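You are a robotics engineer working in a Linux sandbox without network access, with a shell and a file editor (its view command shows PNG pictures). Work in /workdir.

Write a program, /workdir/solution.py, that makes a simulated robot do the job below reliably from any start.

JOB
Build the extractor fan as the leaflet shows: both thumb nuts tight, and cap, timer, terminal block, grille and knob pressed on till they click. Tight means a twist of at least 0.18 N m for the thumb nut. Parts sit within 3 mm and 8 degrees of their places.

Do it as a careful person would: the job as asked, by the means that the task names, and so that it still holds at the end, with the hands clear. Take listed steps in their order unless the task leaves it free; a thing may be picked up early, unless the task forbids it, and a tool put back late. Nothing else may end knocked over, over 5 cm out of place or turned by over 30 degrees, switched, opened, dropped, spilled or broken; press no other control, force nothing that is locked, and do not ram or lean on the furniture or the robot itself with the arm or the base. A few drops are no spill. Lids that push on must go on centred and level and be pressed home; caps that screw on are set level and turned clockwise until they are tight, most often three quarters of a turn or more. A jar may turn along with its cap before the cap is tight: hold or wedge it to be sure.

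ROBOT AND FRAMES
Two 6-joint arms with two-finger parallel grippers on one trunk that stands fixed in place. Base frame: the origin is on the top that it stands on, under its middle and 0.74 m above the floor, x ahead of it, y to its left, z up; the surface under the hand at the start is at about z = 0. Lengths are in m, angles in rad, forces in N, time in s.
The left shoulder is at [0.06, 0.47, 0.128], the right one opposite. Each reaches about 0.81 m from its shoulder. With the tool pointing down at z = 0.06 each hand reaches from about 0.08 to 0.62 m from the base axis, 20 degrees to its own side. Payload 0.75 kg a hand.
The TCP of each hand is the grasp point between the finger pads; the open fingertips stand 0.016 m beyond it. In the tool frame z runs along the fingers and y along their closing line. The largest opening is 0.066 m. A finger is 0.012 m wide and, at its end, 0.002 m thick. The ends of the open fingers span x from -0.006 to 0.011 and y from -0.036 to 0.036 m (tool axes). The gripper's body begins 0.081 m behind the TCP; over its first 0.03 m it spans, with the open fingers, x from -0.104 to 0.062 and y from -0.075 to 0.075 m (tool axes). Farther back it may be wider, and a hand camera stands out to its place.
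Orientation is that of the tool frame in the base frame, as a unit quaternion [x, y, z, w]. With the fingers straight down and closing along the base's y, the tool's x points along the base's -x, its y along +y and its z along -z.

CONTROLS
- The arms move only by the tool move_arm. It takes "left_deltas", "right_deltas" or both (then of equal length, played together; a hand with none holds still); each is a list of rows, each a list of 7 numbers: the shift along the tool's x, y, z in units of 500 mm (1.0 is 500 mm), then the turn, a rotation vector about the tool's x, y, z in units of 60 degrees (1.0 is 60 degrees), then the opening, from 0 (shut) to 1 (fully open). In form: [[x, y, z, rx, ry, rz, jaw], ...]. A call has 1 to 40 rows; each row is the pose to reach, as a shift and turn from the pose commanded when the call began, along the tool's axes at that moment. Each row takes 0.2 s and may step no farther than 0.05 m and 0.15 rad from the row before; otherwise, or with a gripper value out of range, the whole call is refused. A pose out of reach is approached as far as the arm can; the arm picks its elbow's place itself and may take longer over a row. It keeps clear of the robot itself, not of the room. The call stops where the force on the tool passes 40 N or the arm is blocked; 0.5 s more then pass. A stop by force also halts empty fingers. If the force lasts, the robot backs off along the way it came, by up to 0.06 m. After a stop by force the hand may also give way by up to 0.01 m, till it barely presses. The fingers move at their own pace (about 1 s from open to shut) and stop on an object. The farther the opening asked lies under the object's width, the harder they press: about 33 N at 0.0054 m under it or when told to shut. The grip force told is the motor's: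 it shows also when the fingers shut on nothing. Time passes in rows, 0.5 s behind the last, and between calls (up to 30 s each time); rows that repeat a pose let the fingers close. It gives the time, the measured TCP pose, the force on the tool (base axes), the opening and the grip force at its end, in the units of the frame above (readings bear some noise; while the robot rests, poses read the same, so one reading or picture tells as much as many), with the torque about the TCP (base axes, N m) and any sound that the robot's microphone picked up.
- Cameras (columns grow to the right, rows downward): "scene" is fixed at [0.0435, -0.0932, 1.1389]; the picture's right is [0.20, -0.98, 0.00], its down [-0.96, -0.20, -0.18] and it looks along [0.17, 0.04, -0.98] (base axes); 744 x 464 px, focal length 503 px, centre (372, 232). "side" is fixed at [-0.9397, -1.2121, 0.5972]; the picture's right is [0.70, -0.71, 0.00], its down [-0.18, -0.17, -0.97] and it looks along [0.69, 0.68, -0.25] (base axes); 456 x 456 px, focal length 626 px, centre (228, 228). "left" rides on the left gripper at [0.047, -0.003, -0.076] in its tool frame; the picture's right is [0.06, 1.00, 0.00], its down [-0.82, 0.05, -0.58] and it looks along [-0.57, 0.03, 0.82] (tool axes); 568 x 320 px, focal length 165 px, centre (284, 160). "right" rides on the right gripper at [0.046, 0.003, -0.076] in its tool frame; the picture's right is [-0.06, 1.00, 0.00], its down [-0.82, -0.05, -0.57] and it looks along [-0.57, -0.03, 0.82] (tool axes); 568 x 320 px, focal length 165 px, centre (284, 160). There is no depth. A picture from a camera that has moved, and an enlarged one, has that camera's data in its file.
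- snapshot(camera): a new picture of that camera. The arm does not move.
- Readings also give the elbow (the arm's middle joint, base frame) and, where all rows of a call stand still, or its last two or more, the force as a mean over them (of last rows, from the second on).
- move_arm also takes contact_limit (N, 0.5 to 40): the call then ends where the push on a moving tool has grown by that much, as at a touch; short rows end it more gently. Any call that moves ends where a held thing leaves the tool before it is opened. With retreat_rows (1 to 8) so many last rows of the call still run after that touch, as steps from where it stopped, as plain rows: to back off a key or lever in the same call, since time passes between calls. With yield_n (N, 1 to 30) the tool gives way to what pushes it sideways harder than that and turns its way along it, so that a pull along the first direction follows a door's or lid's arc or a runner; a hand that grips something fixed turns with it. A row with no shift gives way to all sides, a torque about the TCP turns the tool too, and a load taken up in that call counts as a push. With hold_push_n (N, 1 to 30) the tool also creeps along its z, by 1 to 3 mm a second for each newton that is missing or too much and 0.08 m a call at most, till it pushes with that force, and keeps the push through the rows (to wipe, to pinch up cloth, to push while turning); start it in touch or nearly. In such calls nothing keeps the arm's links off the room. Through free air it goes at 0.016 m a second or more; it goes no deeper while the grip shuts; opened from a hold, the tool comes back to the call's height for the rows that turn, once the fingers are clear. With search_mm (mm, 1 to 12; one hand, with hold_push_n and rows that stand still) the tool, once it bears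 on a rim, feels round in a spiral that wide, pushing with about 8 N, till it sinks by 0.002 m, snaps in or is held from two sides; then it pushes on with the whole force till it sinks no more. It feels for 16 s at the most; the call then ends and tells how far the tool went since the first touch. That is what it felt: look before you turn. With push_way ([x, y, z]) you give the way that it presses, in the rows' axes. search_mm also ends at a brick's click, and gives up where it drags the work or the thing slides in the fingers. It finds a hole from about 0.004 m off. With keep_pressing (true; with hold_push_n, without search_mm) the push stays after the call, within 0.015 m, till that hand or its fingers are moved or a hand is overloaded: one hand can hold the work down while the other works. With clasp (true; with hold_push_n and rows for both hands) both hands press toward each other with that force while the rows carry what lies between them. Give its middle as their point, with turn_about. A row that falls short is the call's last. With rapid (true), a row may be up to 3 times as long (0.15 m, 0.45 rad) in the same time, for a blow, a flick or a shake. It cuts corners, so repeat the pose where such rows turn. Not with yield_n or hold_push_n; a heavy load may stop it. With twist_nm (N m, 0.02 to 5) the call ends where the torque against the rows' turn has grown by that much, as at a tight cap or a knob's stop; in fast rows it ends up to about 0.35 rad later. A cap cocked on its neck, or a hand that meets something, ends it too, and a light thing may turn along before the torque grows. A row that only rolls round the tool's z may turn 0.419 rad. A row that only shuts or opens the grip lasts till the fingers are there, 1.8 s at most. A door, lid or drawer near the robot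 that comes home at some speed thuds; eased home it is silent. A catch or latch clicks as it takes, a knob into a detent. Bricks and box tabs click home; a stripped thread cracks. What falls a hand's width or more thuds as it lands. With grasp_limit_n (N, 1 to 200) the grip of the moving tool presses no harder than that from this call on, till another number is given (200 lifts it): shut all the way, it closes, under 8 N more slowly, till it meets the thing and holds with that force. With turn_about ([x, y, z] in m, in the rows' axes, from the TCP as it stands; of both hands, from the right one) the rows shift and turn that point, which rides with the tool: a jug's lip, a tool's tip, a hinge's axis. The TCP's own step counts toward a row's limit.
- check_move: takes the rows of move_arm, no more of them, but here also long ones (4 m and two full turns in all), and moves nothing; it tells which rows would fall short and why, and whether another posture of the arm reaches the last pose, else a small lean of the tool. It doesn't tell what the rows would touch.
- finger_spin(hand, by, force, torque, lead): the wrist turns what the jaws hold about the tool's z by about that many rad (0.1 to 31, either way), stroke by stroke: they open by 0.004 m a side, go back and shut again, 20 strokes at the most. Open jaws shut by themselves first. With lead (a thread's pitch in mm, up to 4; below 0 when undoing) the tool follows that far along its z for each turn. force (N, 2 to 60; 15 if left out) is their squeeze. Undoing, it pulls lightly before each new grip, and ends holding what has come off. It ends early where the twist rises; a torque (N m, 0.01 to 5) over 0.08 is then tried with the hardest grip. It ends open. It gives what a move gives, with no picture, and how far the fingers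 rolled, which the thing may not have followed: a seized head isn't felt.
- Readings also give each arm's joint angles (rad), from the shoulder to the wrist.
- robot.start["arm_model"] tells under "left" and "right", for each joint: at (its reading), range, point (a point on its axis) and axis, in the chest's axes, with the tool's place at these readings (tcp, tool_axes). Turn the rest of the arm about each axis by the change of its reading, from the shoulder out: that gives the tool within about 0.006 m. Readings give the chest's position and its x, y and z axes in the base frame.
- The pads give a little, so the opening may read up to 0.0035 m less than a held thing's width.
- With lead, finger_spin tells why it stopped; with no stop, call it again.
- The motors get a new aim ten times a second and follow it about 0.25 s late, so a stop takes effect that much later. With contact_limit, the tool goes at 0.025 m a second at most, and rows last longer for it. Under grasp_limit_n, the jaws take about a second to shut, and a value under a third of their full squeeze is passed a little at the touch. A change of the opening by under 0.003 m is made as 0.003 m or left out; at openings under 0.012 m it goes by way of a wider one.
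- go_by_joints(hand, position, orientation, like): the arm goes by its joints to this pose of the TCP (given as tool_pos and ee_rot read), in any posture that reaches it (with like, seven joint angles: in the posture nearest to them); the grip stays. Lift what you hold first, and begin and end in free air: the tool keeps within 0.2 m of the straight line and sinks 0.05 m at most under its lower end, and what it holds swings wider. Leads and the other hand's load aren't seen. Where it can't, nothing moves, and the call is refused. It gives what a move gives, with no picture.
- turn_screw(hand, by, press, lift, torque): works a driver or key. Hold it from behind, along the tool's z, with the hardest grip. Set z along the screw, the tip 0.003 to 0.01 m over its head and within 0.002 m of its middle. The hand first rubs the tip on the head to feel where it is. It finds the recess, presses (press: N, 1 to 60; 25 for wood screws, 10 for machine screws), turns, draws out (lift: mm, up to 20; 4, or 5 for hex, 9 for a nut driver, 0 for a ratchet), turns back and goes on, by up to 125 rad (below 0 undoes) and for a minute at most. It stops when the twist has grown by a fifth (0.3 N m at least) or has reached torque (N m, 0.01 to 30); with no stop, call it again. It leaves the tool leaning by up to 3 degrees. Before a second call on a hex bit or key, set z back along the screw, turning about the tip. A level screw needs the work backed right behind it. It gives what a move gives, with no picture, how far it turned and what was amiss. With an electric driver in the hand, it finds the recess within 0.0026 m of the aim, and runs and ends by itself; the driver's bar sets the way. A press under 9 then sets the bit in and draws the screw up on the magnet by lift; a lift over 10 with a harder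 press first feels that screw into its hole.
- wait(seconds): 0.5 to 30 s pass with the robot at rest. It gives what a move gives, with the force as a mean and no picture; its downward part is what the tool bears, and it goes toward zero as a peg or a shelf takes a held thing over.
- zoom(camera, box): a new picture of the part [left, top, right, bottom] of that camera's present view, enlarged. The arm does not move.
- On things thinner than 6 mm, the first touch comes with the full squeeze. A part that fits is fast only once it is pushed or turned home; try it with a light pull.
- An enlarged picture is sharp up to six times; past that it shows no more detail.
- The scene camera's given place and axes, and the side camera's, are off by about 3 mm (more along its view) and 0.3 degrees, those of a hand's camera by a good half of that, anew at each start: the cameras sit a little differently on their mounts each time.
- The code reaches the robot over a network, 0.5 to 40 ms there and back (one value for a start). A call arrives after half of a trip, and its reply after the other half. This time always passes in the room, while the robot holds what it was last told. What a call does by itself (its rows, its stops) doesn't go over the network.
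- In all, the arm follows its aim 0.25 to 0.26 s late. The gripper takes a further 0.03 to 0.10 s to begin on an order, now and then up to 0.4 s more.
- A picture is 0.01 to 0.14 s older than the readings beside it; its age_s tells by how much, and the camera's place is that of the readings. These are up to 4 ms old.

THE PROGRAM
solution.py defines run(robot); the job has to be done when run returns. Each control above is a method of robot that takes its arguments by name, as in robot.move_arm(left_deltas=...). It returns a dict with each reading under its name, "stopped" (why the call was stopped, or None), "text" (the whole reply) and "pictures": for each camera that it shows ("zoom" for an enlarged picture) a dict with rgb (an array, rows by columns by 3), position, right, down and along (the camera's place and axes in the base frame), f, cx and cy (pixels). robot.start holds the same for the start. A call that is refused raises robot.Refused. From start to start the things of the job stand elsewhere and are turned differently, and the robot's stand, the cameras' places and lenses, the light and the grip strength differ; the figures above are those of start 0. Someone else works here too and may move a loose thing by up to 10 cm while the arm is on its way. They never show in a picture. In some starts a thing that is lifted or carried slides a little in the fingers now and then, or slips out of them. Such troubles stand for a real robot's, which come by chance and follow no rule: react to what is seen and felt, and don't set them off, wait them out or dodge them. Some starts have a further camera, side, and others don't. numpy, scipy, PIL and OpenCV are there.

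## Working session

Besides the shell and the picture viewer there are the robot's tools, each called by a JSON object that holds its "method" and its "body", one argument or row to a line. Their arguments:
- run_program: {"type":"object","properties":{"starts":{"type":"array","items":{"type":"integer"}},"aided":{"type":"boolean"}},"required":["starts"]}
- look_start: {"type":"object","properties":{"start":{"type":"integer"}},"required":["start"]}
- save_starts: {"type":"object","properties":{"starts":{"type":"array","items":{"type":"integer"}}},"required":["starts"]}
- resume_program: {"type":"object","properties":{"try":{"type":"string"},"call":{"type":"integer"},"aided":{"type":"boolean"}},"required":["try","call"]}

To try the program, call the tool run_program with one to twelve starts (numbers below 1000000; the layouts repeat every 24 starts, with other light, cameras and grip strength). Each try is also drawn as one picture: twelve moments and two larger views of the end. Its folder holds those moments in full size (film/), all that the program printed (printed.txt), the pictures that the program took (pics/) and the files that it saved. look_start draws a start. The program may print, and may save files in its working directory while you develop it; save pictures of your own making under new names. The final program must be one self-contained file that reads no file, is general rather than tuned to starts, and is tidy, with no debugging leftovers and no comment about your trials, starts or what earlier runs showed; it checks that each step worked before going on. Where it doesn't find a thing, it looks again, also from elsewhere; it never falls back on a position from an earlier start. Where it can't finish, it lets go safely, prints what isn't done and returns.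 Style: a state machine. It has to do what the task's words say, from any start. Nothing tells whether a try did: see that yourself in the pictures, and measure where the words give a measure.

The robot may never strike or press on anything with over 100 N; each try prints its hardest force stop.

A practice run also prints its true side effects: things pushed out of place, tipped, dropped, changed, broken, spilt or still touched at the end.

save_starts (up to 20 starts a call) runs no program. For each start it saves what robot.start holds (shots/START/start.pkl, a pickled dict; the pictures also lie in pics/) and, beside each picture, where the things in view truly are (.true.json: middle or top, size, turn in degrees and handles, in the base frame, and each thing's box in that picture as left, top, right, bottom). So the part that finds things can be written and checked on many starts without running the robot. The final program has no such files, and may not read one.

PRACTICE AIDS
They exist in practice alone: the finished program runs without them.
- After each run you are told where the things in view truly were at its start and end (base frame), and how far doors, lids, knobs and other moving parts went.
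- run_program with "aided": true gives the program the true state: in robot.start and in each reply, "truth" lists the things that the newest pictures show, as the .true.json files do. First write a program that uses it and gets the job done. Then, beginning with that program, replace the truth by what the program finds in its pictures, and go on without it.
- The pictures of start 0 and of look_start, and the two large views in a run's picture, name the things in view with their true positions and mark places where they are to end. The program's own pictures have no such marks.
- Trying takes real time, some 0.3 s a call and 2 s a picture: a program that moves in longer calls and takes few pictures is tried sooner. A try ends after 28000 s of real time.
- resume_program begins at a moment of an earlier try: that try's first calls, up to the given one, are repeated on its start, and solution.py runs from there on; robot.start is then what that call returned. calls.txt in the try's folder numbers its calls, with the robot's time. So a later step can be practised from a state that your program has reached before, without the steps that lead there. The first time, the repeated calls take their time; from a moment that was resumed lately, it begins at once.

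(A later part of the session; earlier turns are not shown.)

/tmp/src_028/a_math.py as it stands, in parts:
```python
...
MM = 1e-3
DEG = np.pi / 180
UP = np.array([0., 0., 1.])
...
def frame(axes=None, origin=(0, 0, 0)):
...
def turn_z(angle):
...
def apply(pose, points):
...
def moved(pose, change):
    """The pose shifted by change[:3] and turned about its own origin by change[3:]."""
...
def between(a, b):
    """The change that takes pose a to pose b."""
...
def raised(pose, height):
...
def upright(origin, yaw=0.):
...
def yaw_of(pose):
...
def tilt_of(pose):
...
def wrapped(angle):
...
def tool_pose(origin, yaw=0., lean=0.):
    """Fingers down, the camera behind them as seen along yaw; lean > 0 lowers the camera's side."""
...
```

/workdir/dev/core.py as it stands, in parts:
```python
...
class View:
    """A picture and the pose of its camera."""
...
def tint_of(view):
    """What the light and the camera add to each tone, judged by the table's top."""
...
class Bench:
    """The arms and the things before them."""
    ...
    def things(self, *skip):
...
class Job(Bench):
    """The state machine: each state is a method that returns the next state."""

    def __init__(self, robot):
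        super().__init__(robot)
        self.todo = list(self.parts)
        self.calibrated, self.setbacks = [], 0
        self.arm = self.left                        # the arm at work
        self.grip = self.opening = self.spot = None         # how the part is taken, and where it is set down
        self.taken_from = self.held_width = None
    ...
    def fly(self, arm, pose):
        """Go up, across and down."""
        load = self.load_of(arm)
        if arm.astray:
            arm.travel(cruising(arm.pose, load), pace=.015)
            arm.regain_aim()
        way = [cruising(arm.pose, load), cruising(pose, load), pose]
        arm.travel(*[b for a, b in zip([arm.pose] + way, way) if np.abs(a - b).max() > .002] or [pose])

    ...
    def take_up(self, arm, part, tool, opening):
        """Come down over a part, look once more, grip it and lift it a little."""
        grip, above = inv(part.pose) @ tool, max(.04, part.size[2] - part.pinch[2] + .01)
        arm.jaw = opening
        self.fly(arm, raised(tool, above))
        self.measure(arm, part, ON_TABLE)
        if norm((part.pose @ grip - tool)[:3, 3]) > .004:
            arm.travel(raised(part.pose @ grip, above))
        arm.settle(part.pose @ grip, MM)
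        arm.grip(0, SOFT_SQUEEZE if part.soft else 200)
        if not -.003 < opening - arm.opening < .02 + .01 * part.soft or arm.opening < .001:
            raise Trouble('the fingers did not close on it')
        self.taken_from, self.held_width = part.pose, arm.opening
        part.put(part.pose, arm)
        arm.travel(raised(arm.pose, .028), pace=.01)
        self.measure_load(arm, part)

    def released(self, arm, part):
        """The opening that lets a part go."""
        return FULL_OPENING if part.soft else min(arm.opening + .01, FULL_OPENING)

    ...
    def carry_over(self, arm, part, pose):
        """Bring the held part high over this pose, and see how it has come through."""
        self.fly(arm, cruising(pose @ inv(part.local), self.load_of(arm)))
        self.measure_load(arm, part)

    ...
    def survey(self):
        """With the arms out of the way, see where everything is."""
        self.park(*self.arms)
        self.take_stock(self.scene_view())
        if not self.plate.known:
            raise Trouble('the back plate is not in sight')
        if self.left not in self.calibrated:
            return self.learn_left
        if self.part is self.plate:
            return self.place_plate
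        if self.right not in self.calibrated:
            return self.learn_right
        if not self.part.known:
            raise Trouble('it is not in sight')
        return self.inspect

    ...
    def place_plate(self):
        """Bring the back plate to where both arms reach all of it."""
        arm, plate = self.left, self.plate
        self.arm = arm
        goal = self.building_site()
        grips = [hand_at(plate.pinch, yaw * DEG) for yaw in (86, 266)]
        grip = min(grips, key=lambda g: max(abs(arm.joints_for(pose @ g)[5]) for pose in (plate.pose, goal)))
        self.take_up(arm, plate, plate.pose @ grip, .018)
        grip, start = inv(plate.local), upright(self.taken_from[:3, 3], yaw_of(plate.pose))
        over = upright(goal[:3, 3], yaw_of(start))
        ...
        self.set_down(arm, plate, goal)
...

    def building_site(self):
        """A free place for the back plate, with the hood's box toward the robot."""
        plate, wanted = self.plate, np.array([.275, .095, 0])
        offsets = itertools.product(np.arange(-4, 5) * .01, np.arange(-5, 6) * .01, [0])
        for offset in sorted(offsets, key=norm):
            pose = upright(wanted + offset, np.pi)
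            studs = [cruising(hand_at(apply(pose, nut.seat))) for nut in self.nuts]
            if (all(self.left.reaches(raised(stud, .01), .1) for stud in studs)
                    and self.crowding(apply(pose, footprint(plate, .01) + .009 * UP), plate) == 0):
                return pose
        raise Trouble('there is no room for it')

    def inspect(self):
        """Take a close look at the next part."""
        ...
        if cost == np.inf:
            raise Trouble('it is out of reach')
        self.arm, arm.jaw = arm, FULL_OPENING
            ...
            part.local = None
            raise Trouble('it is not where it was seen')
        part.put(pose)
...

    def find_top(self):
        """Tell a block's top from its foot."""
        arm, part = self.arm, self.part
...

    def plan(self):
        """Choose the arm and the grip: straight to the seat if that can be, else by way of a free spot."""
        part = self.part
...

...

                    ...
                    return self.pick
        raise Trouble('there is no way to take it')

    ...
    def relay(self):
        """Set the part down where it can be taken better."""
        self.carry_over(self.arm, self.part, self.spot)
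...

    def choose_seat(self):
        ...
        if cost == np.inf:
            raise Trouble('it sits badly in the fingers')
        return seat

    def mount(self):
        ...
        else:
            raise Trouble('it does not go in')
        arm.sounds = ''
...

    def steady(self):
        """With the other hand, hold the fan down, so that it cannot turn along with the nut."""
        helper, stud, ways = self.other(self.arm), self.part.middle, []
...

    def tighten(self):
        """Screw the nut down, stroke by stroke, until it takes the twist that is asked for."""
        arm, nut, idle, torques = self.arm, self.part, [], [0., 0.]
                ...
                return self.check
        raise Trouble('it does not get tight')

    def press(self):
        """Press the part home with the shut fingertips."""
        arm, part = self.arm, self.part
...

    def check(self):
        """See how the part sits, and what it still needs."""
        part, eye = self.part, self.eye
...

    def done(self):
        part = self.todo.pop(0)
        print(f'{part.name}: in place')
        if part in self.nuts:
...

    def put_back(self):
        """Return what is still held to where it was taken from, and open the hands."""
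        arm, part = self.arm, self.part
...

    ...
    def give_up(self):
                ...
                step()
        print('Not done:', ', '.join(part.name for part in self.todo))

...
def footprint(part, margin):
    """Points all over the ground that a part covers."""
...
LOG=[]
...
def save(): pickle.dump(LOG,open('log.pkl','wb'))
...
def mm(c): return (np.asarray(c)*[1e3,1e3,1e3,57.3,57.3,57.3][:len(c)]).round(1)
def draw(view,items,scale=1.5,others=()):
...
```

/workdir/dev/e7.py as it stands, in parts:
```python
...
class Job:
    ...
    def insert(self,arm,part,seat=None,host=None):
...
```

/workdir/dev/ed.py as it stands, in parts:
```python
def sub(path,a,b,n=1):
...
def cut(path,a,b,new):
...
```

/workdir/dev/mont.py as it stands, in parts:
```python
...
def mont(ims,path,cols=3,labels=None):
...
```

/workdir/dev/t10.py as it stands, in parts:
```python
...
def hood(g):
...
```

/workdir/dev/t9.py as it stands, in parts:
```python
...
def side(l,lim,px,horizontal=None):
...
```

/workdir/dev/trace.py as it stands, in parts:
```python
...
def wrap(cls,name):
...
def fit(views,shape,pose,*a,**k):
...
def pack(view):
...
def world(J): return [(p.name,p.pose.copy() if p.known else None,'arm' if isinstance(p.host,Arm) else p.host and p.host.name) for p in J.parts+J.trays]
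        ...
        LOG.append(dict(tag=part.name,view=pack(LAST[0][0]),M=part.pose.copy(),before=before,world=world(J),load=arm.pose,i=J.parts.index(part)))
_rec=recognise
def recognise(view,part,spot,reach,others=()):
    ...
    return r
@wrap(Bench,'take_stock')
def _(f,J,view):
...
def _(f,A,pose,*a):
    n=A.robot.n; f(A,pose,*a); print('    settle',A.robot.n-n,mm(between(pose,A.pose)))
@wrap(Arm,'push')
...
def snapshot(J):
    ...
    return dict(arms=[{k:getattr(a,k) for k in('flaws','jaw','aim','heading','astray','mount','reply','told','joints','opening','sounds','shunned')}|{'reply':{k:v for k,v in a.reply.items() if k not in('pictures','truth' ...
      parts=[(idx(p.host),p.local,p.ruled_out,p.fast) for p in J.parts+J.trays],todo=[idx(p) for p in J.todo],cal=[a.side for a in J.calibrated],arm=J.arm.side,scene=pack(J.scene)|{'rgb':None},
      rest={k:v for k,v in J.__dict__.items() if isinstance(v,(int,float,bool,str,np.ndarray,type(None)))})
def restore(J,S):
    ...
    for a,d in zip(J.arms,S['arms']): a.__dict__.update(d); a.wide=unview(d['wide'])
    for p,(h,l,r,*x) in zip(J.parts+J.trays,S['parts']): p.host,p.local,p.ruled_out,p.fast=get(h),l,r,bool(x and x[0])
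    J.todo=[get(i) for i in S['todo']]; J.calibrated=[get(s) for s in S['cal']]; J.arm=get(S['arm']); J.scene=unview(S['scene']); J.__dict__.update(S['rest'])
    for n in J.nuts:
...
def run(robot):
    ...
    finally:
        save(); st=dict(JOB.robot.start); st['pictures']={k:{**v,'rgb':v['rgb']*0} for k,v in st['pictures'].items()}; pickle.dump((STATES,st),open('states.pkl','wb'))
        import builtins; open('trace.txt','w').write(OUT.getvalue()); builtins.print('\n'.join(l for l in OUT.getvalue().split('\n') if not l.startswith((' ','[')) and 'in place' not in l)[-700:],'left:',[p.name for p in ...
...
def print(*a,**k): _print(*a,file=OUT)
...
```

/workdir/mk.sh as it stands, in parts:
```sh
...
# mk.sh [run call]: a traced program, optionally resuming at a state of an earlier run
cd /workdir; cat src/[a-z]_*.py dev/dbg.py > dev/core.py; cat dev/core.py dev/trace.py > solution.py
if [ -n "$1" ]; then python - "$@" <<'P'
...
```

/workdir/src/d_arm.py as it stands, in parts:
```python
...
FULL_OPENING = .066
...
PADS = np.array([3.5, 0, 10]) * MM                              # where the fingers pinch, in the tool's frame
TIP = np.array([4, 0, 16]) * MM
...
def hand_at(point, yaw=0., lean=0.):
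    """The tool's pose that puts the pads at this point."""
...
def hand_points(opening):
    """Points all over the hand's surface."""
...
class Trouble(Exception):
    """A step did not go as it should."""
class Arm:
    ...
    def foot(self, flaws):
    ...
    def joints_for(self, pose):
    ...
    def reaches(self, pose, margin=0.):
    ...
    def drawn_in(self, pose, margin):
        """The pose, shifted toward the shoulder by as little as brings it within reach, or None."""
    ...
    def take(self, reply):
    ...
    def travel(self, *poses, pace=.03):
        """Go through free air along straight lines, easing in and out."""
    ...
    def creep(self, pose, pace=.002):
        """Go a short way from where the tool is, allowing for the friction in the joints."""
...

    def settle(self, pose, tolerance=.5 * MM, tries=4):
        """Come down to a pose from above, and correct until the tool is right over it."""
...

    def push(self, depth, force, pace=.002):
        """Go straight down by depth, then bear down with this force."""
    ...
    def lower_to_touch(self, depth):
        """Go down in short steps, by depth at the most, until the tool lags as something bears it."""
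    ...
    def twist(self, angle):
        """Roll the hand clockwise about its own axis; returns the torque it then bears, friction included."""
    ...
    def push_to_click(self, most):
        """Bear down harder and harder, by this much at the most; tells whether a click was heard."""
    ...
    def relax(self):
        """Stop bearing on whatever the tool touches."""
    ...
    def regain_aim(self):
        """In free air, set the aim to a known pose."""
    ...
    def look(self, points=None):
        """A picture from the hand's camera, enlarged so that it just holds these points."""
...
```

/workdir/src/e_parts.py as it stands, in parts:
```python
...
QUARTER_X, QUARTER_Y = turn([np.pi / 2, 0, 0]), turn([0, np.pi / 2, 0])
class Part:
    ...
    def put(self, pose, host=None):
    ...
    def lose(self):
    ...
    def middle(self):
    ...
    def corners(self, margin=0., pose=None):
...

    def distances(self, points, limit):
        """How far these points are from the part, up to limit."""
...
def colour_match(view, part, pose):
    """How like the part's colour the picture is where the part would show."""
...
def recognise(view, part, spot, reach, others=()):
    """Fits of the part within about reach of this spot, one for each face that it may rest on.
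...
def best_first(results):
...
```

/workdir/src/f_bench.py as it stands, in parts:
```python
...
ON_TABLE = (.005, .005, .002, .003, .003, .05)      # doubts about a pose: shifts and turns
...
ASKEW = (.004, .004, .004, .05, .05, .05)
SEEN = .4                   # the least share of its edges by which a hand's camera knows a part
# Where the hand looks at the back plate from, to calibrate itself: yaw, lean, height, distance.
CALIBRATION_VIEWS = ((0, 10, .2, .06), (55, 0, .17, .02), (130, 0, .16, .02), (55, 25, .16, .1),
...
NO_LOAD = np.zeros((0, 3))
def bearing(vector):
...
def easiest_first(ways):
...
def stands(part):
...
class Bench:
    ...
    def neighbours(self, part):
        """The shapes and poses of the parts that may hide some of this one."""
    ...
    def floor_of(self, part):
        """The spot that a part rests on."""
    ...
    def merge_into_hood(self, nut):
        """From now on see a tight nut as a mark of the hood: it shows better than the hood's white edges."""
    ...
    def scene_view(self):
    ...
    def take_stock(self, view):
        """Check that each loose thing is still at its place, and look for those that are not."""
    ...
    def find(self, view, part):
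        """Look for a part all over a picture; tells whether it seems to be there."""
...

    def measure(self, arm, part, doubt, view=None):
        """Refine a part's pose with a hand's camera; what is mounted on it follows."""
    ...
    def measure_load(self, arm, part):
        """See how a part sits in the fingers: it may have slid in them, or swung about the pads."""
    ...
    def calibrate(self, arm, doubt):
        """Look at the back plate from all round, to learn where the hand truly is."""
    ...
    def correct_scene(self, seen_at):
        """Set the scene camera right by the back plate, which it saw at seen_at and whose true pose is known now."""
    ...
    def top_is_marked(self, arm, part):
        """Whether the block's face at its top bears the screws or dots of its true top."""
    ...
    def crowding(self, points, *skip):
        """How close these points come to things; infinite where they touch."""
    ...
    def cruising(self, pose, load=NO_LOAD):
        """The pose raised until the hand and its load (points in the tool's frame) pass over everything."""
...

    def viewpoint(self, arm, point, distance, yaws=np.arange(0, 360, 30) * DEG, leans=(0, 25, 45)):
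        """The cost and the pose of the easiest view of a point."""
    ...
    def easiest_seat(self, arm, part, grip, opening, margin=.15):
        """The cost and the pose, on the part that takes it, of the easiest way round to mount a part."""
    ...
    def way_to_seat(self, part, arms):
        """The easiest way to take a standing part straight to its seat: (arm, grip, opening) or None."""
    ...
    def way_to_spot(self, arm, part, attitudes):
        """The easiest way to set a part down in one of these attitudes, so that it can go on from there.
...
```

```bash
cd /workdir; cat > src/g_job.py <<'EOF'


# ---------------------------------------------------------------- the job

PARKED = {'left': tool_pose([.36, .52, .2]), 'right': tool_pose([.36, -.47, .2])}
# Where the hands' cameras look for a part that the scene camera does not show.
LOOKOUTS = {'left': ((.3, .3), (.15, .25), (.35, .45), (.22, .08)), 'right': ((.28, -.15), (.12, -.15), (.25, 0))}
# Where a part is tried against its seat, in mm from where the seat is seen.
PROBES = ((0, 0), (0, 0), (.9, 0), (-.9, 0), (0, .9), (0, -.9), (1.2, 1.2), (-1.2, -1.2), (1.2, -1.2), (-1.2, 1.2))
TIGHT = .26                 # N m: the twist that a nut is given, well over the least that will do
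SOFT_SQUEEZE = 6            # N
PATIENCE = 70               # states spent on one part before the job is given up


class Job(Bench):
    """The state machine: each state is a method that returns the next state."""

    def __init__(self, robot):
        super().__init__(robot)
        self.todo, self.calibrated = list(self.parts), []
        self.arm = self.eye = self.left                     # the arm at work, and the one whose camera guides it
        self.grip = self.opening = self.spot = None         # how the part is taken, and where it is set down
        self.taken_from = self.held_at = self.held_width = None
        self.steps = self.presses = self.strokes = 0        # what has been spent on the present part

    @property
    def part(self):
        return self.todo[0]

    def other(self, arm):
        return self.right if arm is self.left else self.left

    def run(self, state):
        while state:
            self.steps += 1
            try:
                state = state() if self.steps <= PATIENCE else self.give_up()
            except (Trouble, self.robot.Refused) as trouble:
                print(f'{self.part.name if self.todo else "parking"}: {trouble}')
                state = self.recover if self.todo else self.finish

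    # -- handling

    def load_of(self, arm):
        return self.part.corners(pose=self.part.local) if self.todo and self.part.host is arm else NO_LOAD

    def fly(self, arm, pose):
        """Go up, across and down."""
        load = self.load_of(arm)
        aloft = arm.drawn_in(self.cruising(arm.pose, load), .01)
        aloft = arm.pose if aloft is None else aloft
        if arm.astray:
            arm.travel(aloft, pace=.015)
            arm.regain_aim()
        way = [aloft, self.cruising(pose, load), pose]
        arm.travel(*[b for a, b in zip([arm.pose] + way, way) if np.abs(a - b).max() > .002] or [pose])

    def park(self, *arms):
        for arm in arms:
            if np.abs(arm.pose - PARKED[arm.side]).max() > .05:
                self.fly(arm, PARKED[arm.side])

    def engage(self, arm):
        """Put this arm to work, and the other out of its way."""
        self.arm = self.eye = arm
        self.park(self.other(arm))
        return arm

    def take_up(self, arm, part, tool, opening):
        """Come down over a part, look once more, grip it and lift it a little."""
        grip, above = inv(part.pose) @ tool, max(.04, part.size[2] - part.pinch[2] + .01)
        arm.jaw = opening
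        self.fly(arm, raised(tool, above))
        self.measure(arm, part, ON_TABLE)
        if norm((part.pose @ grip - tool)[:3, 3]) > .004:
            arm.travel(raised(part.pose @ grip, above))
        arm.settle(part.pose @ grip, MM)
        arm.grip(0, SOFT_SQUEEZE if part.soft else 200)
        if not -.003 < opening - arm.opening < .02 + .01 * part.soft or arm.opening < .001:
            raise Trouble('the fingers did not close on it')
        self.taken_from, self.held_at, self.held_width = part.pose, apply(grip, PADS), arm.opening
        part.put(part.pose, arm)
        arm.travel(raised(arm.pose, .028), pace=.01)
        self.check_load(arm, part)

    def check_load(self, arm, part):
        self.measure_load(arm, part)
        if norm(apply(part.local, self.held_at) - PADS) > .008:
            raise Trouble('it has slid in the fingers')

    def carry_over(self, arm, part, pose):
        """Bring the held part high over this pose, and see how it has come through."""
        self.fly(arm, self.cruising(pose @ inv(part.local), self.load_of(arm)))
        self.check_load(arm, part)

    def released(self, arm, part):
        """The opening that lets a part go."""
        return FULL_OPENING if part.soft else min(arm.opening + .01, FULL_OPENING)

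    def let_go(self, arm, part):
        arm.relax()
        arm.grip(self.released(arm, part))
        arm.travel(raised(arm.pose, .045), pace=.01)

    def set_down(self, arm, part, pose):
        """From above, lower the held part to this pose: by sight if it shows in the fingers, else by touch."""
        arm.travel(raised(pose @ inv(part.local), .028))
        try:
            self.measure_load(arm, part)
        except Trouble:
            arm.lower_to_touch(.028)
        else:
            arm.settle(raised(pose @ inv(part.local), .002), .002)
            arm.push(max(part.pose[2, 3] - pose[2, 3], 0), 1.5)
        part.put(frame(pose[:3, :3], [*part.pose[:2, 3], pose[2, 3]]))
        self.let_go(arm, part)

    def put_back(self):
        """Return what is still held to where it was taken from, and open the hands."""
        arm, part = self.arm, self.part
        if part.host is arm:
            arm.take(self.robot.wait(seconds=1.))
            if arm.opening > max(.7 * self.held_width, .001):
                self.park(self.other(arm))
                self.fly(arm, raised(self.taken_from @ inv(part.local), .028))
                self.set_down(arm, part, self.taken_from)
            else:
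                part.lose()
        for arm in self.arms:
            if arm.jaw == 0:
                arm.relax()
                arm.grip(self.released(arm, part))

    # -- the states: getting ready

    def survey(self):
        """With the arms out of the way, see where everything is."""
        self.park(*self.arms)
        self.take_stock(self.scene_view())
        if self.plate.known and self.left not in self.calibrated:
            return self.learn_left
        if self.part is not self.plate and self.right not in self.calibrated:
            return self.learn_right
        if not self.part.known:
            return self.sweep
        return self.place_plate if self.part is self.plate else self.inspect

    def sweep(self):
        """Look for the part with the hands' cameras."""
        for arm in sorted(self.arms, key=lambda arm: len(arm.shunned)):
            self.engage(arm).jaw = FULL_OPENING
            for x, y in LOOKOUTS[arm.side]:
                cost, pose = self.viewpoint(arm, np.array([x, y, 0]), .17, leans=(0,))
                if cost < np.inf:
                    self.fly(arm, pose)
                    if self.find(arm.look(), self.part):
                        return self.survey if self.part is self.plate else self.inspect
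        self.part.ruled_out = []
        raise Trouble('it is not in sight')

    def learn_left(self):
        seen_at = self.plate.pose
        self.calibrate(self.engage(self.left), (.015, .015, 1e-5, 1e-5, 1e-5, .02))
        self.park(self.left)
        self.correct_scene(seen_at)
        self.calibrated.append(self.left)
        return self.survey

    def learn_right(self):
        self.calibrate(self.engage(self.right), [1e-5] * 6)
        self.calibrated.append(self.right)
        return self.survey

    def place_plate(self):
        """Bring the back plate to where both arms reach all of it."""
        arm, plate, goal = self.engage(self.left), self.plate, self.building_site()
        grips = [hand_at(plate.pinch, yaw * DEG) for yaw in (86, 266)]
        grip = min(grips, key=lambda g: max(abs(arm.joints_for(pose @ g)[5]) for pose in (plate.pose, goal)))
        self.take_up(arm, plate, plate.pose @ grip, .018)
        grip, start = inv(plate.local), upright(self.taken_from[:3, 3], yaw_of(plate.pose))
        over = upright(goal[:3, 3], yaw_of(start))
        swing = (arm.joints_for(goal @ grip) - arm.joints_for(over @ grip))[5]
        swing += wrapped(yaw_of(goal) - yaw_of(over) - swing)
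        way = [*np.linspace(start, over, 6), *(over @ upright((0, 0, 0), a) for a in np.linspace(0, swing, 19)[1:])]
        swept = np.vstack([apply(pose, plate.footprint(.003)) for pose in way])
        height = next((h for h in (.028, .05, .07) if self.crowding(swept + (h - .01) * UP, plate) < np.inf), .11)
        arm.travel(*[raised(pose, height) @ grip for pose in (start, over)], pace=.02)
        arm.travel(*[raised(pose, height) @ grip for pose in way[11::6]])
        self.set_down(arm, plate, goal)
        self.measure(arm, plate, ON_TABLE)
        return self.done

    # -- the states: fetching a part

    def inspect(self):
        """Take a close look at the part; where it could lie in two ways, look from a second side."""
        part, distance = self.part, .06 + self.part.size[0] / 2
        cost, pose, arm = easiest_first([(cost + 10 * (arm.sign * part.middle[1] > .1), pose, arm) for arm in self.arms
                                         for cost, pose in [self.viewpoint(arm, part.middle, distance)]])[0]
        if cost == np.inf:
            raise Trouble('it is out of reach')
        self.engage(arm).jaw = FULL_OPENING
        self.fly(arm, pose)
        if part.fast or self.strokes:
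            return self.check
        part.put(part.pose)
        views = [arm.look(part.corners(.025))]
        fits, guesses = self.identify(views, part)
        if len(fits) > 1 and fits[1][0] > fits[0][0] - .15:
            yaws = bearing(pose[:3, 1]) + np.array([-30, 0, 30, 150, 180, 210]) * DEG
            self.fly(arm, self.viewpoint(arm, part.middle, distance, yaws, (25, 45))[1])
            fits, _ = self.identify(views + [arm.look(part.corners(.025))], part, guesses)
        if not fits or fits[0][0] < SEEN:
            part.ruled_out.append(part.pose[:3, 3])
            part.lose()
            raise Trouble('it is not where it was seen')
        part.put(fits[0][1])
        if part.on_seat():
            return self.check
        return self.find_top if part.sides == 2 else self.plan

    def find_top(self):
        """Tell a block's top from its foot."""
        arm, part = self.arm, self.part
        flip = frame(np.diag([1, -1, -1]), part.size * UP)
        if not stands(part):
            ends = [(*self.viewpoint(arm, part.middle, .07, [bearing(-pose[:3, 2])], (20, 35)), pose)
                    for pose in (part.pose, part.pose @ flip)]
            cost, tool, pose = easiest_first(ends)[0]
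            part.put(pose)
            self.fly(arm, tool)
        if not self.top_is_marked(arm, part):
            part.put(part.pose @ flip)
        return self.plan

    def plan(self):
        """Choose the arm and the grip: straight to the seat if that can be, else by way of a free spot."""
        part = self.part
        way = stands(part) and self.way_to_seat(part, self.arms)
        if way:
            self.arm, self.grip, self.opening, self.spot = *way, None
            return self.pick
        choices = [[np.eye(3)], [part.pose[:3, :3]]]
        if part.pose[2, 2] < -.5:
            choices.insert(1, [QUARTER_X, QUARTER_Y, QUARTER_X.T, QUARTER_Y.T])
        for leans, arm in itertools.product(choices, self.arms):
            way = self.way_to_spot(arm, part, [turn_z(yaw * DEG) @ lean for yaw in range(0, 360, 30) for lean in leans])
            if way:
                self.arm, self.grip, self.opening, self.spot = way
                return self.pick
        raise Trouble('there is no way to take it')

    def pick(self):
        self.take_up(self.engage(self.arm), self.part, self.part.pose @ self.grip, self.opening)
        return self.mount if self.spot is None else self.relay

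    def relay(self):
        """Set the part down where it can be taken better."""
        self.carry_over(self.arm, self.part, self.spot)
        self.set_down(self.arm, self.part, self.spot)
        return self.inspect

    # -- the states: fitting a part

    def choose_seat(self):
        grip = raised(inv(self.part.local), .003)
        cost, seat = self.easiest_seat(self.arm, self.part, grip, self.released(self.arm, self.part), .02)
        if cost == np.inf:
            raise Trouble('it sits badly in the fingers')
        return seat

    def mount(self):
        """Bring the part over its seat and feel it in. The hood hides its seat from the hand that holds it."""
        arm, part = self.arm, self.part
        eye = self.eye = self.other(arm) if part is self.hood else arm
        if eye is not arm:
            eye.jaw = FULL_OPENING
            self.fly(eye, hand_at(self.plate.middle, eye.sign * np.pi / 2, 45 * DEG) @ frame(None, (-.03, 0, -.17)))
            self.measure(eye, self.plate, ON_TABLE)
        self.carry_over(arm, part, part.on.pose @ self.choose_seat())
        self.measure(eye, self.plate, ON_TABLE)
        seat, arm.sounds = self.choose_seat(), ''
        for probe in PROBES:
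            arm.travel(raised(part.on.pose @ seat @ inv(part.local), part.entry + .016), pace=.015)
            if eye is arm:
                self.measure(arm, self.plate, ON_TABLE)
                self.check_load(arm, part)
            else:
                self.measure(eye, part, ASKEW)
            goal = part.on.pose @ seat
            tool = moved(goal, np.r_[probe, 0, 0, 0, 0] * MM) @ inv(part.local)
            arm.settle(raised(tool, part.entry + .0025))
            arm.push(max(arm.pose[2, 3] - tool[2, 3] - part.entry + .002, 0), 2)
            height = part.pose[2, 3] - goal[2, 3]
            if height < part.entry - .0012:
                break
        else:
            raise Trouble('it does not go in')
        try:
            if height > part.short or not part.soft:
                arm.push(max(height - part.short, 0), 2)
            arm.push_to_click(24 * part.clicks)
        finally:
            part.put(part.pose, part.on)
            part.fast = part.clicks and 'snap' in arm.sounds
        self.let_go(arm, part)
        return self.check

    def check(self):
        """See how the part sits, and what it still needs."""
        part = self.part
        if part is self.hood:
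            part.put(part.pose)
        else:
            self.measure(self.eye, self.plate, ON_TABLE)
        self.measure(self.eye, part, ASKEW)
        part.put(part.pose, part.on)
        home = part.on_seat() and abs((part.local[:3, 3] - part.seat)[2]) < .0025
        if not (home and part.fast):
            if part in self.nuts and (self.strokes or part.on_seat()):
                return self.steady
            if part.clicks and part.on_seat() and self.presses < 2:
                return self.press
        if home or part.fast:
            part.put(part.on.pose @ upright([*part.local[:2, 3], part.seat[2]], yaw_of(part.local)), part.on)
            return self.done
        part.put(part.pose)
        self.presses = 0
        return self.plan

    def press(self):
        """Press the part home with the shut fingertips."""
        part = self.part
        poses = [tool_pose(apply(part.pose, part.size * UP), yaw * DEG, lean * DEG) @ frame(None, -TIP)
                 for yaw in range(0, 360, 30) for lean in (0, 15)]
        _, pose, arm = easiest_first([(self.cost(arm, raised(pose, .004), 0.), pose, arm)
                                      for pose in poses for arm in self.arms])[0]
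        self.engage(arm)
        self.presses += 1
        arm.jaw, arm.sounds = 0, ''
        self.fly(arm, raised(pose, .02))
        arm.settle(raised(pose, .003), MM)
        arm.push(.003 + max((part.local[:3, 3] - part.seat)[2], 0), 2)
        part.fast |= arm.push_to_click(28)
        arm.relax()
        arm.jaw = min(part.width + .01, FULL_OPENING)
        arm.travel(raised(arm.pose, .045), pace=.01)
        return self.check

    def steady(self):
        """With the other hand, hold the fan down, so that it cannot turn along with the nut."""
        stud, ways = self.part.middle, []
        if not self.screwing_poses(self.arm):
            self.engage(self.other(self.arm))
        helper = self.other(self.arm)
        spots = apply(self.hood.pose, list(itertools.product((-.08, -.04, 0, .02, .08), (-.06, -.03, .06), [.066])))
        for spot, yaw, lean in itertools.product(spots, range(0, 360, 30), (30, 45)):
            pose = tool_pose(spot, yaw * DEG, lean * DEG) @ frame(None, -TIP)
            points = apply(pose, hand_points(0.)) - stud
            gap = (norm(points[:, :2], axis=1) - np.where(points[:, 2] > .06, .125, .055)).min()
            if gap > .015 and norm(spot - stud) > .1:
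                ways.append((self.cost(helper, raised(pose, .008), 0.) - 20 * min(gap, .05), pose))
        cost, pose = easiest_first(ways)[0]
        if cost == np.inf or not self.screwing_poses(self.arm):
            raise Trouble('the hands cannot both reach the fan')
        self.arm.jaw, helper.jaw = self.part.width + .01, 0
        self.fly(self.arm, raised(self.screwing_poses(self.arm)[0], .045))
        self.fly(helper, raised(pose, .02))
        helper.settle(raised(pose, .003), .003)
        helper.push(.005, 6)
        return self.tighten

    def screwing_poses(self, arm):
        """The poses of the hand over the nut, first the one from which it can roll farthest clockwise."""
        poses = [tool_pose(apply(self.part.pose, self.part.pinch) + PADS[2] * UP, yaw * DEG) for yaw in range(0, 360, 10)]
        return sorted((pose for pose in poses if arm.reaches(pose, .1) and arm.reaches(raised(pose, .045))),
                      key=lambda pose: arm.sign * arm.joints_for(pose)[5])

    def tighten(self):
        """Screw the nut down, stroke by stroke, until it takes the twist that is asked for."""
        arm, nut, idle, torques = self.arm, self.part, [], [0., 0.]
        axes = self.screwing_poses(arm)[0][:3, :3]
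        for _ in range(14):
            arm.travel(frame(axes, apply(nut.pose, nut.pinch) + .045 * UP))
            self.measure(arm, self.plate, ON_TABLE)
            self.measure(arm, nut, ON_TABLE)
            if not arm.settle(frame(axes, apply(nut.pose, nut.pinch) + PADS[2] * UP)):
                continue
            arm.grip(0)
            if abs(arm.opening - nut.width) > .004:
                raise Trouble('the fingers did not close on it')
            self.strokes += 1
            loose = (nut.local[:3, 3] - nut.seat)[2] > .0022
            while arm.sign * arm.joints[5] < 2.7 and np.mean(torques[-2:]) < TIGHT:
                step = 1.9 if loose else np.clip(3.5 * (TIGHT - max(torques[-2:])), .12, 1)
                torque = arm.twist(min(step, 2.8 - arm.sign * arm.joints[5]))
                idle += [torque] * int(loose)
                torques.append(torque - np.median(idle or [.07]))
            nut.fast = bool(np.mean(torques[-2:]) >= TIGHT)
            self.let_go(arm, nut)
            if nut.fast:
                return self.check
        raise Trouble('it does not get tight')

    # -- the states: going on, and ending

    def done(self):
        part = self.todo.pop(0)
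        print(f'{part.name}: in place')
        if part in self.nuts:
            self.merge_into_hood(part)
        self.steps = self.presses = self.strokes = 0
        self.left.shunned, self.right.shunned = [], []
        return self.survey if self.todo else self.finish

    def recover(self):
        """After a setback, begin that step anew, in another posture if there is a choice."""
        self.eye.shunned.append(self.eye.joints)
        self.put_back()
        return self.survey

    def give_up(self):
        for step in (self.put_back, self.finish) if self.todo else ():
            with contextlib.suppress(Trouble, self.robot.Refused):
                step()
        print('Not done:', ', '.join(part.name for part in self.todo) or 'parking the arms')

    def finish(self):
        self.park(*self.arms)


def run(robot):
    job = Job(robot)
    job.run(job.survey)
EOF
python - <<'EOF'
import sys; sys.path[:0]=['dev']
from ed import *
sub('src/e_parts.py','''    def distances(self, points, limit):''','''    def footprint(self, margin):
        """Points all over the ground that it covers, in its own frame."""
        x, y = (np.linspace(-half, half, int(half / .005)) for half in self.size[:2] / 2 + margin)
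        return np.array(list(itertools.product(x, y, [0.])))

    def on_seat(self):
        """Whether it has entered its socket or shaft, if not all the way."""
        local = inv(self.on.pose) @ self.pose
        *aside, height = local[:3, 3] - self.seat
        turned = abs(wrapped(yaw_of(local) * self.sides)) / max(self.sides, 1)
        return norm(aside) < .0025 and max(tilt_of(local), turned) < 7 * DEG and height < self.entry

    def distances(self, points, limit):''')
sub('src/f_bench.py','''    def measure(self, arm, part, doubt, view=None):''','''    def identify(self, views, part, guesses=()):
        """Fit a loose part to close views in each way that it may rest, also askew or on its seat.

        Returns the fits that differ, as (score, pose) with the best first, and all poses tried."""
        others = self.neighbours(part)
        guesses = [*guesses, *(pose for _, pose in recognise(views[-1], part, self.floor_of(part), .012, others))]
        tries = [(pose, ON_TABLE, 0) for pose in guesses] + [(part.pose, ASKEW, .12)]
        seat = part.on.pose @ upright(part.seat + part.entry / 3 * UP)
        if norm((seat - part.pose)[:2, 3]) < .02:
            tries.append((seat, ASKEW, 0))
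        results, fits = [], []
        for guess, doubt, penalty in tries:
            pose, score, _ = fit(views, part.shape, guess, doubt, others=others)
            if colour_match(views[-1], part, pose) > ALIKE:
                results.append((score - penalty, pose))
        for score, pose in best_first(results):
            if all(np.abs(np.abs(pose[2, :3]) - np.abs(other[2, :3])).max() > .5 for _, other in fits):
                fits.append((score, pose))
        return fits, guesses

    def measure(self, arm, part, doubt, view=None):''')
sub('src/f_bench.py','''# Where the hand looks at the back''','''ALIKE = .02                 # the least likeness of its colour
# Where the hand looks at the back''')
sub('src/f_bench.py','''    def viewpoint(self''','''    def building_site(self):
        """A free place for the back plate, with the hood's box toward the robot."""
        plate, wanted = self.plate, np.array([.275, .095, 0])
        offsets = itertools.product(np.arange(-4, 5) * .01, np.arange(-5, 6) * .01, [0])
        for offset in sorted(offsets, key=norm):
            pose = upright(wanted + offset, np.pi)
            studs = [self.cruising(hand_at(apply(pose, nut.seat))) for nut in self.nuts]
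            if (all(self.left.reaches(raised(stud, .01), .1) for stud in studs)
                    and self.crowding(apply(pose, plate.footprint(.01) + .009 * UP), plate) == 0):
                return pose
        raise Trouble('there is no room for it')

    def viewpoint(self''')
cut('src/d_arm.py','    def settle(','    def push(self','''    def settle(self, pose, tolerance=.5 * MM):
        """Come down to a pose from above, and correct until the tool is right over it; tells whether it is."""
        for attempt in range(2):
            if attempt or self.pose[2, 3] > pose[2, 3] + .012:
                self.travel(raised(pose, .008), pace=.012)
            self.creep(raised(pose, .004))
            for slack in np.array([0, .2, .5, .9]) * MM:
                self.creep(frame(pose[:3, :3], [*pose[:2, 3], min(pose[2, 3], self.pose[2, 3] + .001)]))
                if norm((self.pose - pose)[:2, 3]) < tolerance + slack:
                    return True
        return False

''')
# trace
cut('dev/trace.py','_rec=recognise','@wrap(Bench,\'take_stock\')','''@wrap(Bench,'identify')
def _(f,J,views,part,guesses=()):
    before=part.pose.copy(); w=world(J); r=f(J,views,part,guesses); fits=r[0]
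    print('    rec',len(LOG),part.name,len(views),[('%.2f'%s,'c%.2f'%colour_match(views[-1],part,p),p[2,:3].round(1).tolist()) for s,p in fits],mm(apply(fits[0][1],part.size*UP/2)-part.middle) if fits else '')
    LOG.append(dict(tag=part.name,view=pack(views[-1]),M=fits[0][1] if fits else before,before=before,world=w,rec=J.floor_of(part),i=J.parts.index(part)))
    return r
@wrap(Bench,'find')
def _(f,J,view,part):
    r=f(J,view,part)
    if hasattr(view,'tool'):
        print('    find',len(LOG),part.name,r and mm(part.middle)); LOG.append(dict(tag='stock',view=pack(view),world=world(J)))
    return r
MOVES=[]
@wrap(Arm,'send')
def _(f,A,aims,**k):
    d=dict(side=A.side,n=A.robot.n,aim0=A.aim.copy(),q0=A.joints.copy(),aims=np.array(aims),by=sys._getframe(2).f_code.co_name,up=sys._getframe(3).f_code.co_name,held=JOB.todo and JOB.part.host is A and JOB.part.name)
    try: f(A,aims,**k)
    finally: d.update(q1=A.joints.copy(),F=A.reply[A.side+'_contact_force'],T=A.reply[A.side+'_torque']); MOVES.append(d)
@wrap(Arm,'creep')
def _(f,A,pose,*a):
    f(A,pose,*a); MOVES[-1].update(goal=A.joints_for(pose),err=between(pose,A.pose)); CREEPS.append('%.1f'%(norm(between(pose,A.pose)[:2])/MM))
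CREEPS=[]
''')
sub('dev/trace.py',"""n=A.robot.n; f(A,pose,*a); print('    settle',A.robot.n-n,mm(between(pose,A.pose)))""","""CREEPS.clear(); r=f(A,pose,*a); print('    settle',' '.join(CREEPS),mm(between(pose,A.pose))); return r""")
sub('dev/trace.py',"p.ruled_out,p.fast) for","p.ruled_out,p.fast,p.upset) for")
sub('dev/trace.py',"p.host,p.local,p.ruled_out,p.fast=get(h),l,r,bool(x and x[0])","p.host,p.local,p.ruled_out,p.fast,p.upset=get(h),l,r,bool(x and x[0]),bool(x[1:] and x[1])")
sub('dev/trace.py',"arm=J.arm.side,","arm=J.arm.side,eye=J.eye.side,")
sub('dev/trace.py',"J.arm=get(S['arm']);","J.arm=get(S['arm']); J.eye=get(S.get('eye',S['arm']));")
sub('dev/trace.py',"        save(); st=","        save(); pickle.dump(MOVES,open('moves.pkl','wb')); st=")
EOF
./mk.sh && (python dev/t21.py 0 1 2 3 4 5 6 7 8 9 & python dev/t21.py 10 11 12 13 14 15 16 17 18 19; wait) 2>&1 | sort -n
```

```text
 0 12s back:52/9 moto:64/22 impe:65 cap:71 term:67 capa:71/17 time:57/28 hood:73/22 thum:74/31 thum:55/33 filt:50/20 knob:53 gril:75 gree:48 blue:-
 1 12s back:29 moto:53/18 impe:34 cap:66 term:57 capa:41/26 time:50/16 hood:57/16 thum:39 thum:28/13 filt:40/11 knob:49 gril:53 gree:- blue:-
 2 13s back:37/8 moto:58/9 impe:27 cap:60 term:39 capa:58/18 time:39/21 hood:60/16 thum:50/23 thum:38/23 filt:54 knob:45 gril:63 gree:- blue:-
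 3 14s back:55/9 moto:63 impe:73 cap:75 term:70 capa:64/25 time:73/27 hood:68/20 thum:67/31 thum:63/31 filt:48/13 knob:56 gril:67 gree:- blue:-
 4 14s back:32 moto:53/15 impe:23 cap:56 term:57 capa:51/17 time:45/22 hood:55/20 thum:30/14 thum:28/14 filt:38/15 knob:36 gril:58 gree:- blue:-
 5 14s back:54/9 moto:68/20 impe:77 cap:78 term:68 capa:86/21 time:58/34 hood:72/20 thum:80/21 thum:65/21 filt:60/16 knob:58 gril:71 gree:- blue:-
 6 14s back:51/11 moto:66/19 impe:67 cap:72 term:46 capa:84/42 time:65/31 hood:67/24 thum:78/26 thum:71/26 filt:62/13 knob:52 gril:74 gree:- blue:-
 7 11s back:56 moto:65 impe:72 cap:71 term:65 capa:66/27 time:65/28 hood:69/21 thum:78/24 thum:77/24 filt:51/20 knob:54 gril:68 gree:57 blue:-
 8 14s back:59/10 moto:56/14 impe:68 cap:77 term:65 capa:61/25 time:52/27 hood:69/19 thum:71/20 thum:63/20 filt:61/17 knob:53 gril:73 gree:- blue:-
 9 14s back:54/10 moto:64 impe:70 cap:70 term:66 capa:65/41 time:64/29 hood:71/17 thum:64/24 thum:47/24 filt:62/19 knob:66 gril:75 gree:- blue:-
10 14s back:36/13 moto:50/13 impe:0/8!! cap:65 term:58 capa:55/22 time:43/18 hood:59/16 thum:38/22 thum:36/22 filt:46/9 knob:47 gril:54 gree:- blue:-
11 14s back:49 moto:59 impe:57 cap:73 term:67 capa:50/25 time:54/25 hood:65/16 thum:60/16 thum:58/16 filt:56/16 knob:56 gril:65 gree:- blue:-
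12 14s back:52/11 moto:58/15 impe:63 cap:72 term:64 capa:74/18 time:58/29 hood:73/25 thum:77/27 thum:74/27 filt:51/18 knob:64 gril:74 gree:- blue:-
13 15s back:43/15 moto:70 impe:48 cap:70 term:70 capa:57/22 time:28/25 hood:61/24 thum:60/21 thum:54/21 filt:44/23 knob:42 gril:61 gree:49 blue:-
14 15s back:53 moto:66/19 impe:75 cap:74 term:71 capa:80/20 time:57/31 hood:69/17 thum:73/21 thum:57/21 filt:63/14 knob:56 gril:75 gree:34 blue:-
15 14s back:55/15 moto:58/22 impe:53/16 cap:72 term:70 capa:82/43 time:60/30 hood:66/20 thum:72/31 thum:71/31 filt:50/15 knob:50 gril:69/9 gree:- blue:-
16 13s back:56/12 moto:66/17 impe:70 cap:70 term:72 capa:72/18 time:70/29 hood:71/23 thum:74/30 thum:74/30 filt:51/20 knob:55 gril:70 gree:- blue:-
17 14s back:53/13 moto:66/20 impe:69 cap:72 term:70 capa:77/32 time:72/22 hood:52/18 thum:70/35 thum:61/35 filt:61/15 knob:62 gril:63 gree:37 blue:-
18 15s back:50/11 moto:60/17 impe:70/14 cap:75 term:73 capa:80 time:68/32 hood:69/18 thum:70/44 thum:51/44 filt:48/22 knob:63 gril:77 gree:- blue:-
19 12s back:50/11 moto:66/16 impe:69 cap:70 term:70 capa:79/30 time:71/30 hood:72/22 thum:76/13 thum:74/13 filt:56/17 knob:53 gril:72 gree:- blue:-
```

```bash
cd /workdir; cat > dev/t22.py <<'EOF'
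import sys,json,time; sys.path[:0]=['/workdir/dev']
from core import *
from mont import mont
class R0:
    class Refused(Exception): pass
ims=[];lab=[]
for s in map(int,sys.argv[1:]):
    r=R0(); r.start=pickle.load(open(f'/workdir/shots/{s}/start.pkl','rb')); B=Bench(r)
    B.take_stock(B.scene); v=View(r.start['pictures']['scene']); print(s,tint_of(v),[p.name for p in B.parts+B.trays if not p.known])
    im=draw(v,[(p.shape,p.pose) for p in B.things()],2); ims.append(im[140:680,160:1160]); lab.append(str(s))
mont(ims,'/workdir/pics/show.png',2,lab)
EOF
python dev/t22.py 10 4 2 1
```

```text
10 [-0.1288 -0.0288  0.1045] ['impeller']
4 [-0.1038 -0.021   0.1242] []
2 [-0.0892 -0.0262  0.0862] []
1 [-0.2144  0.0285  0.0793] []
```

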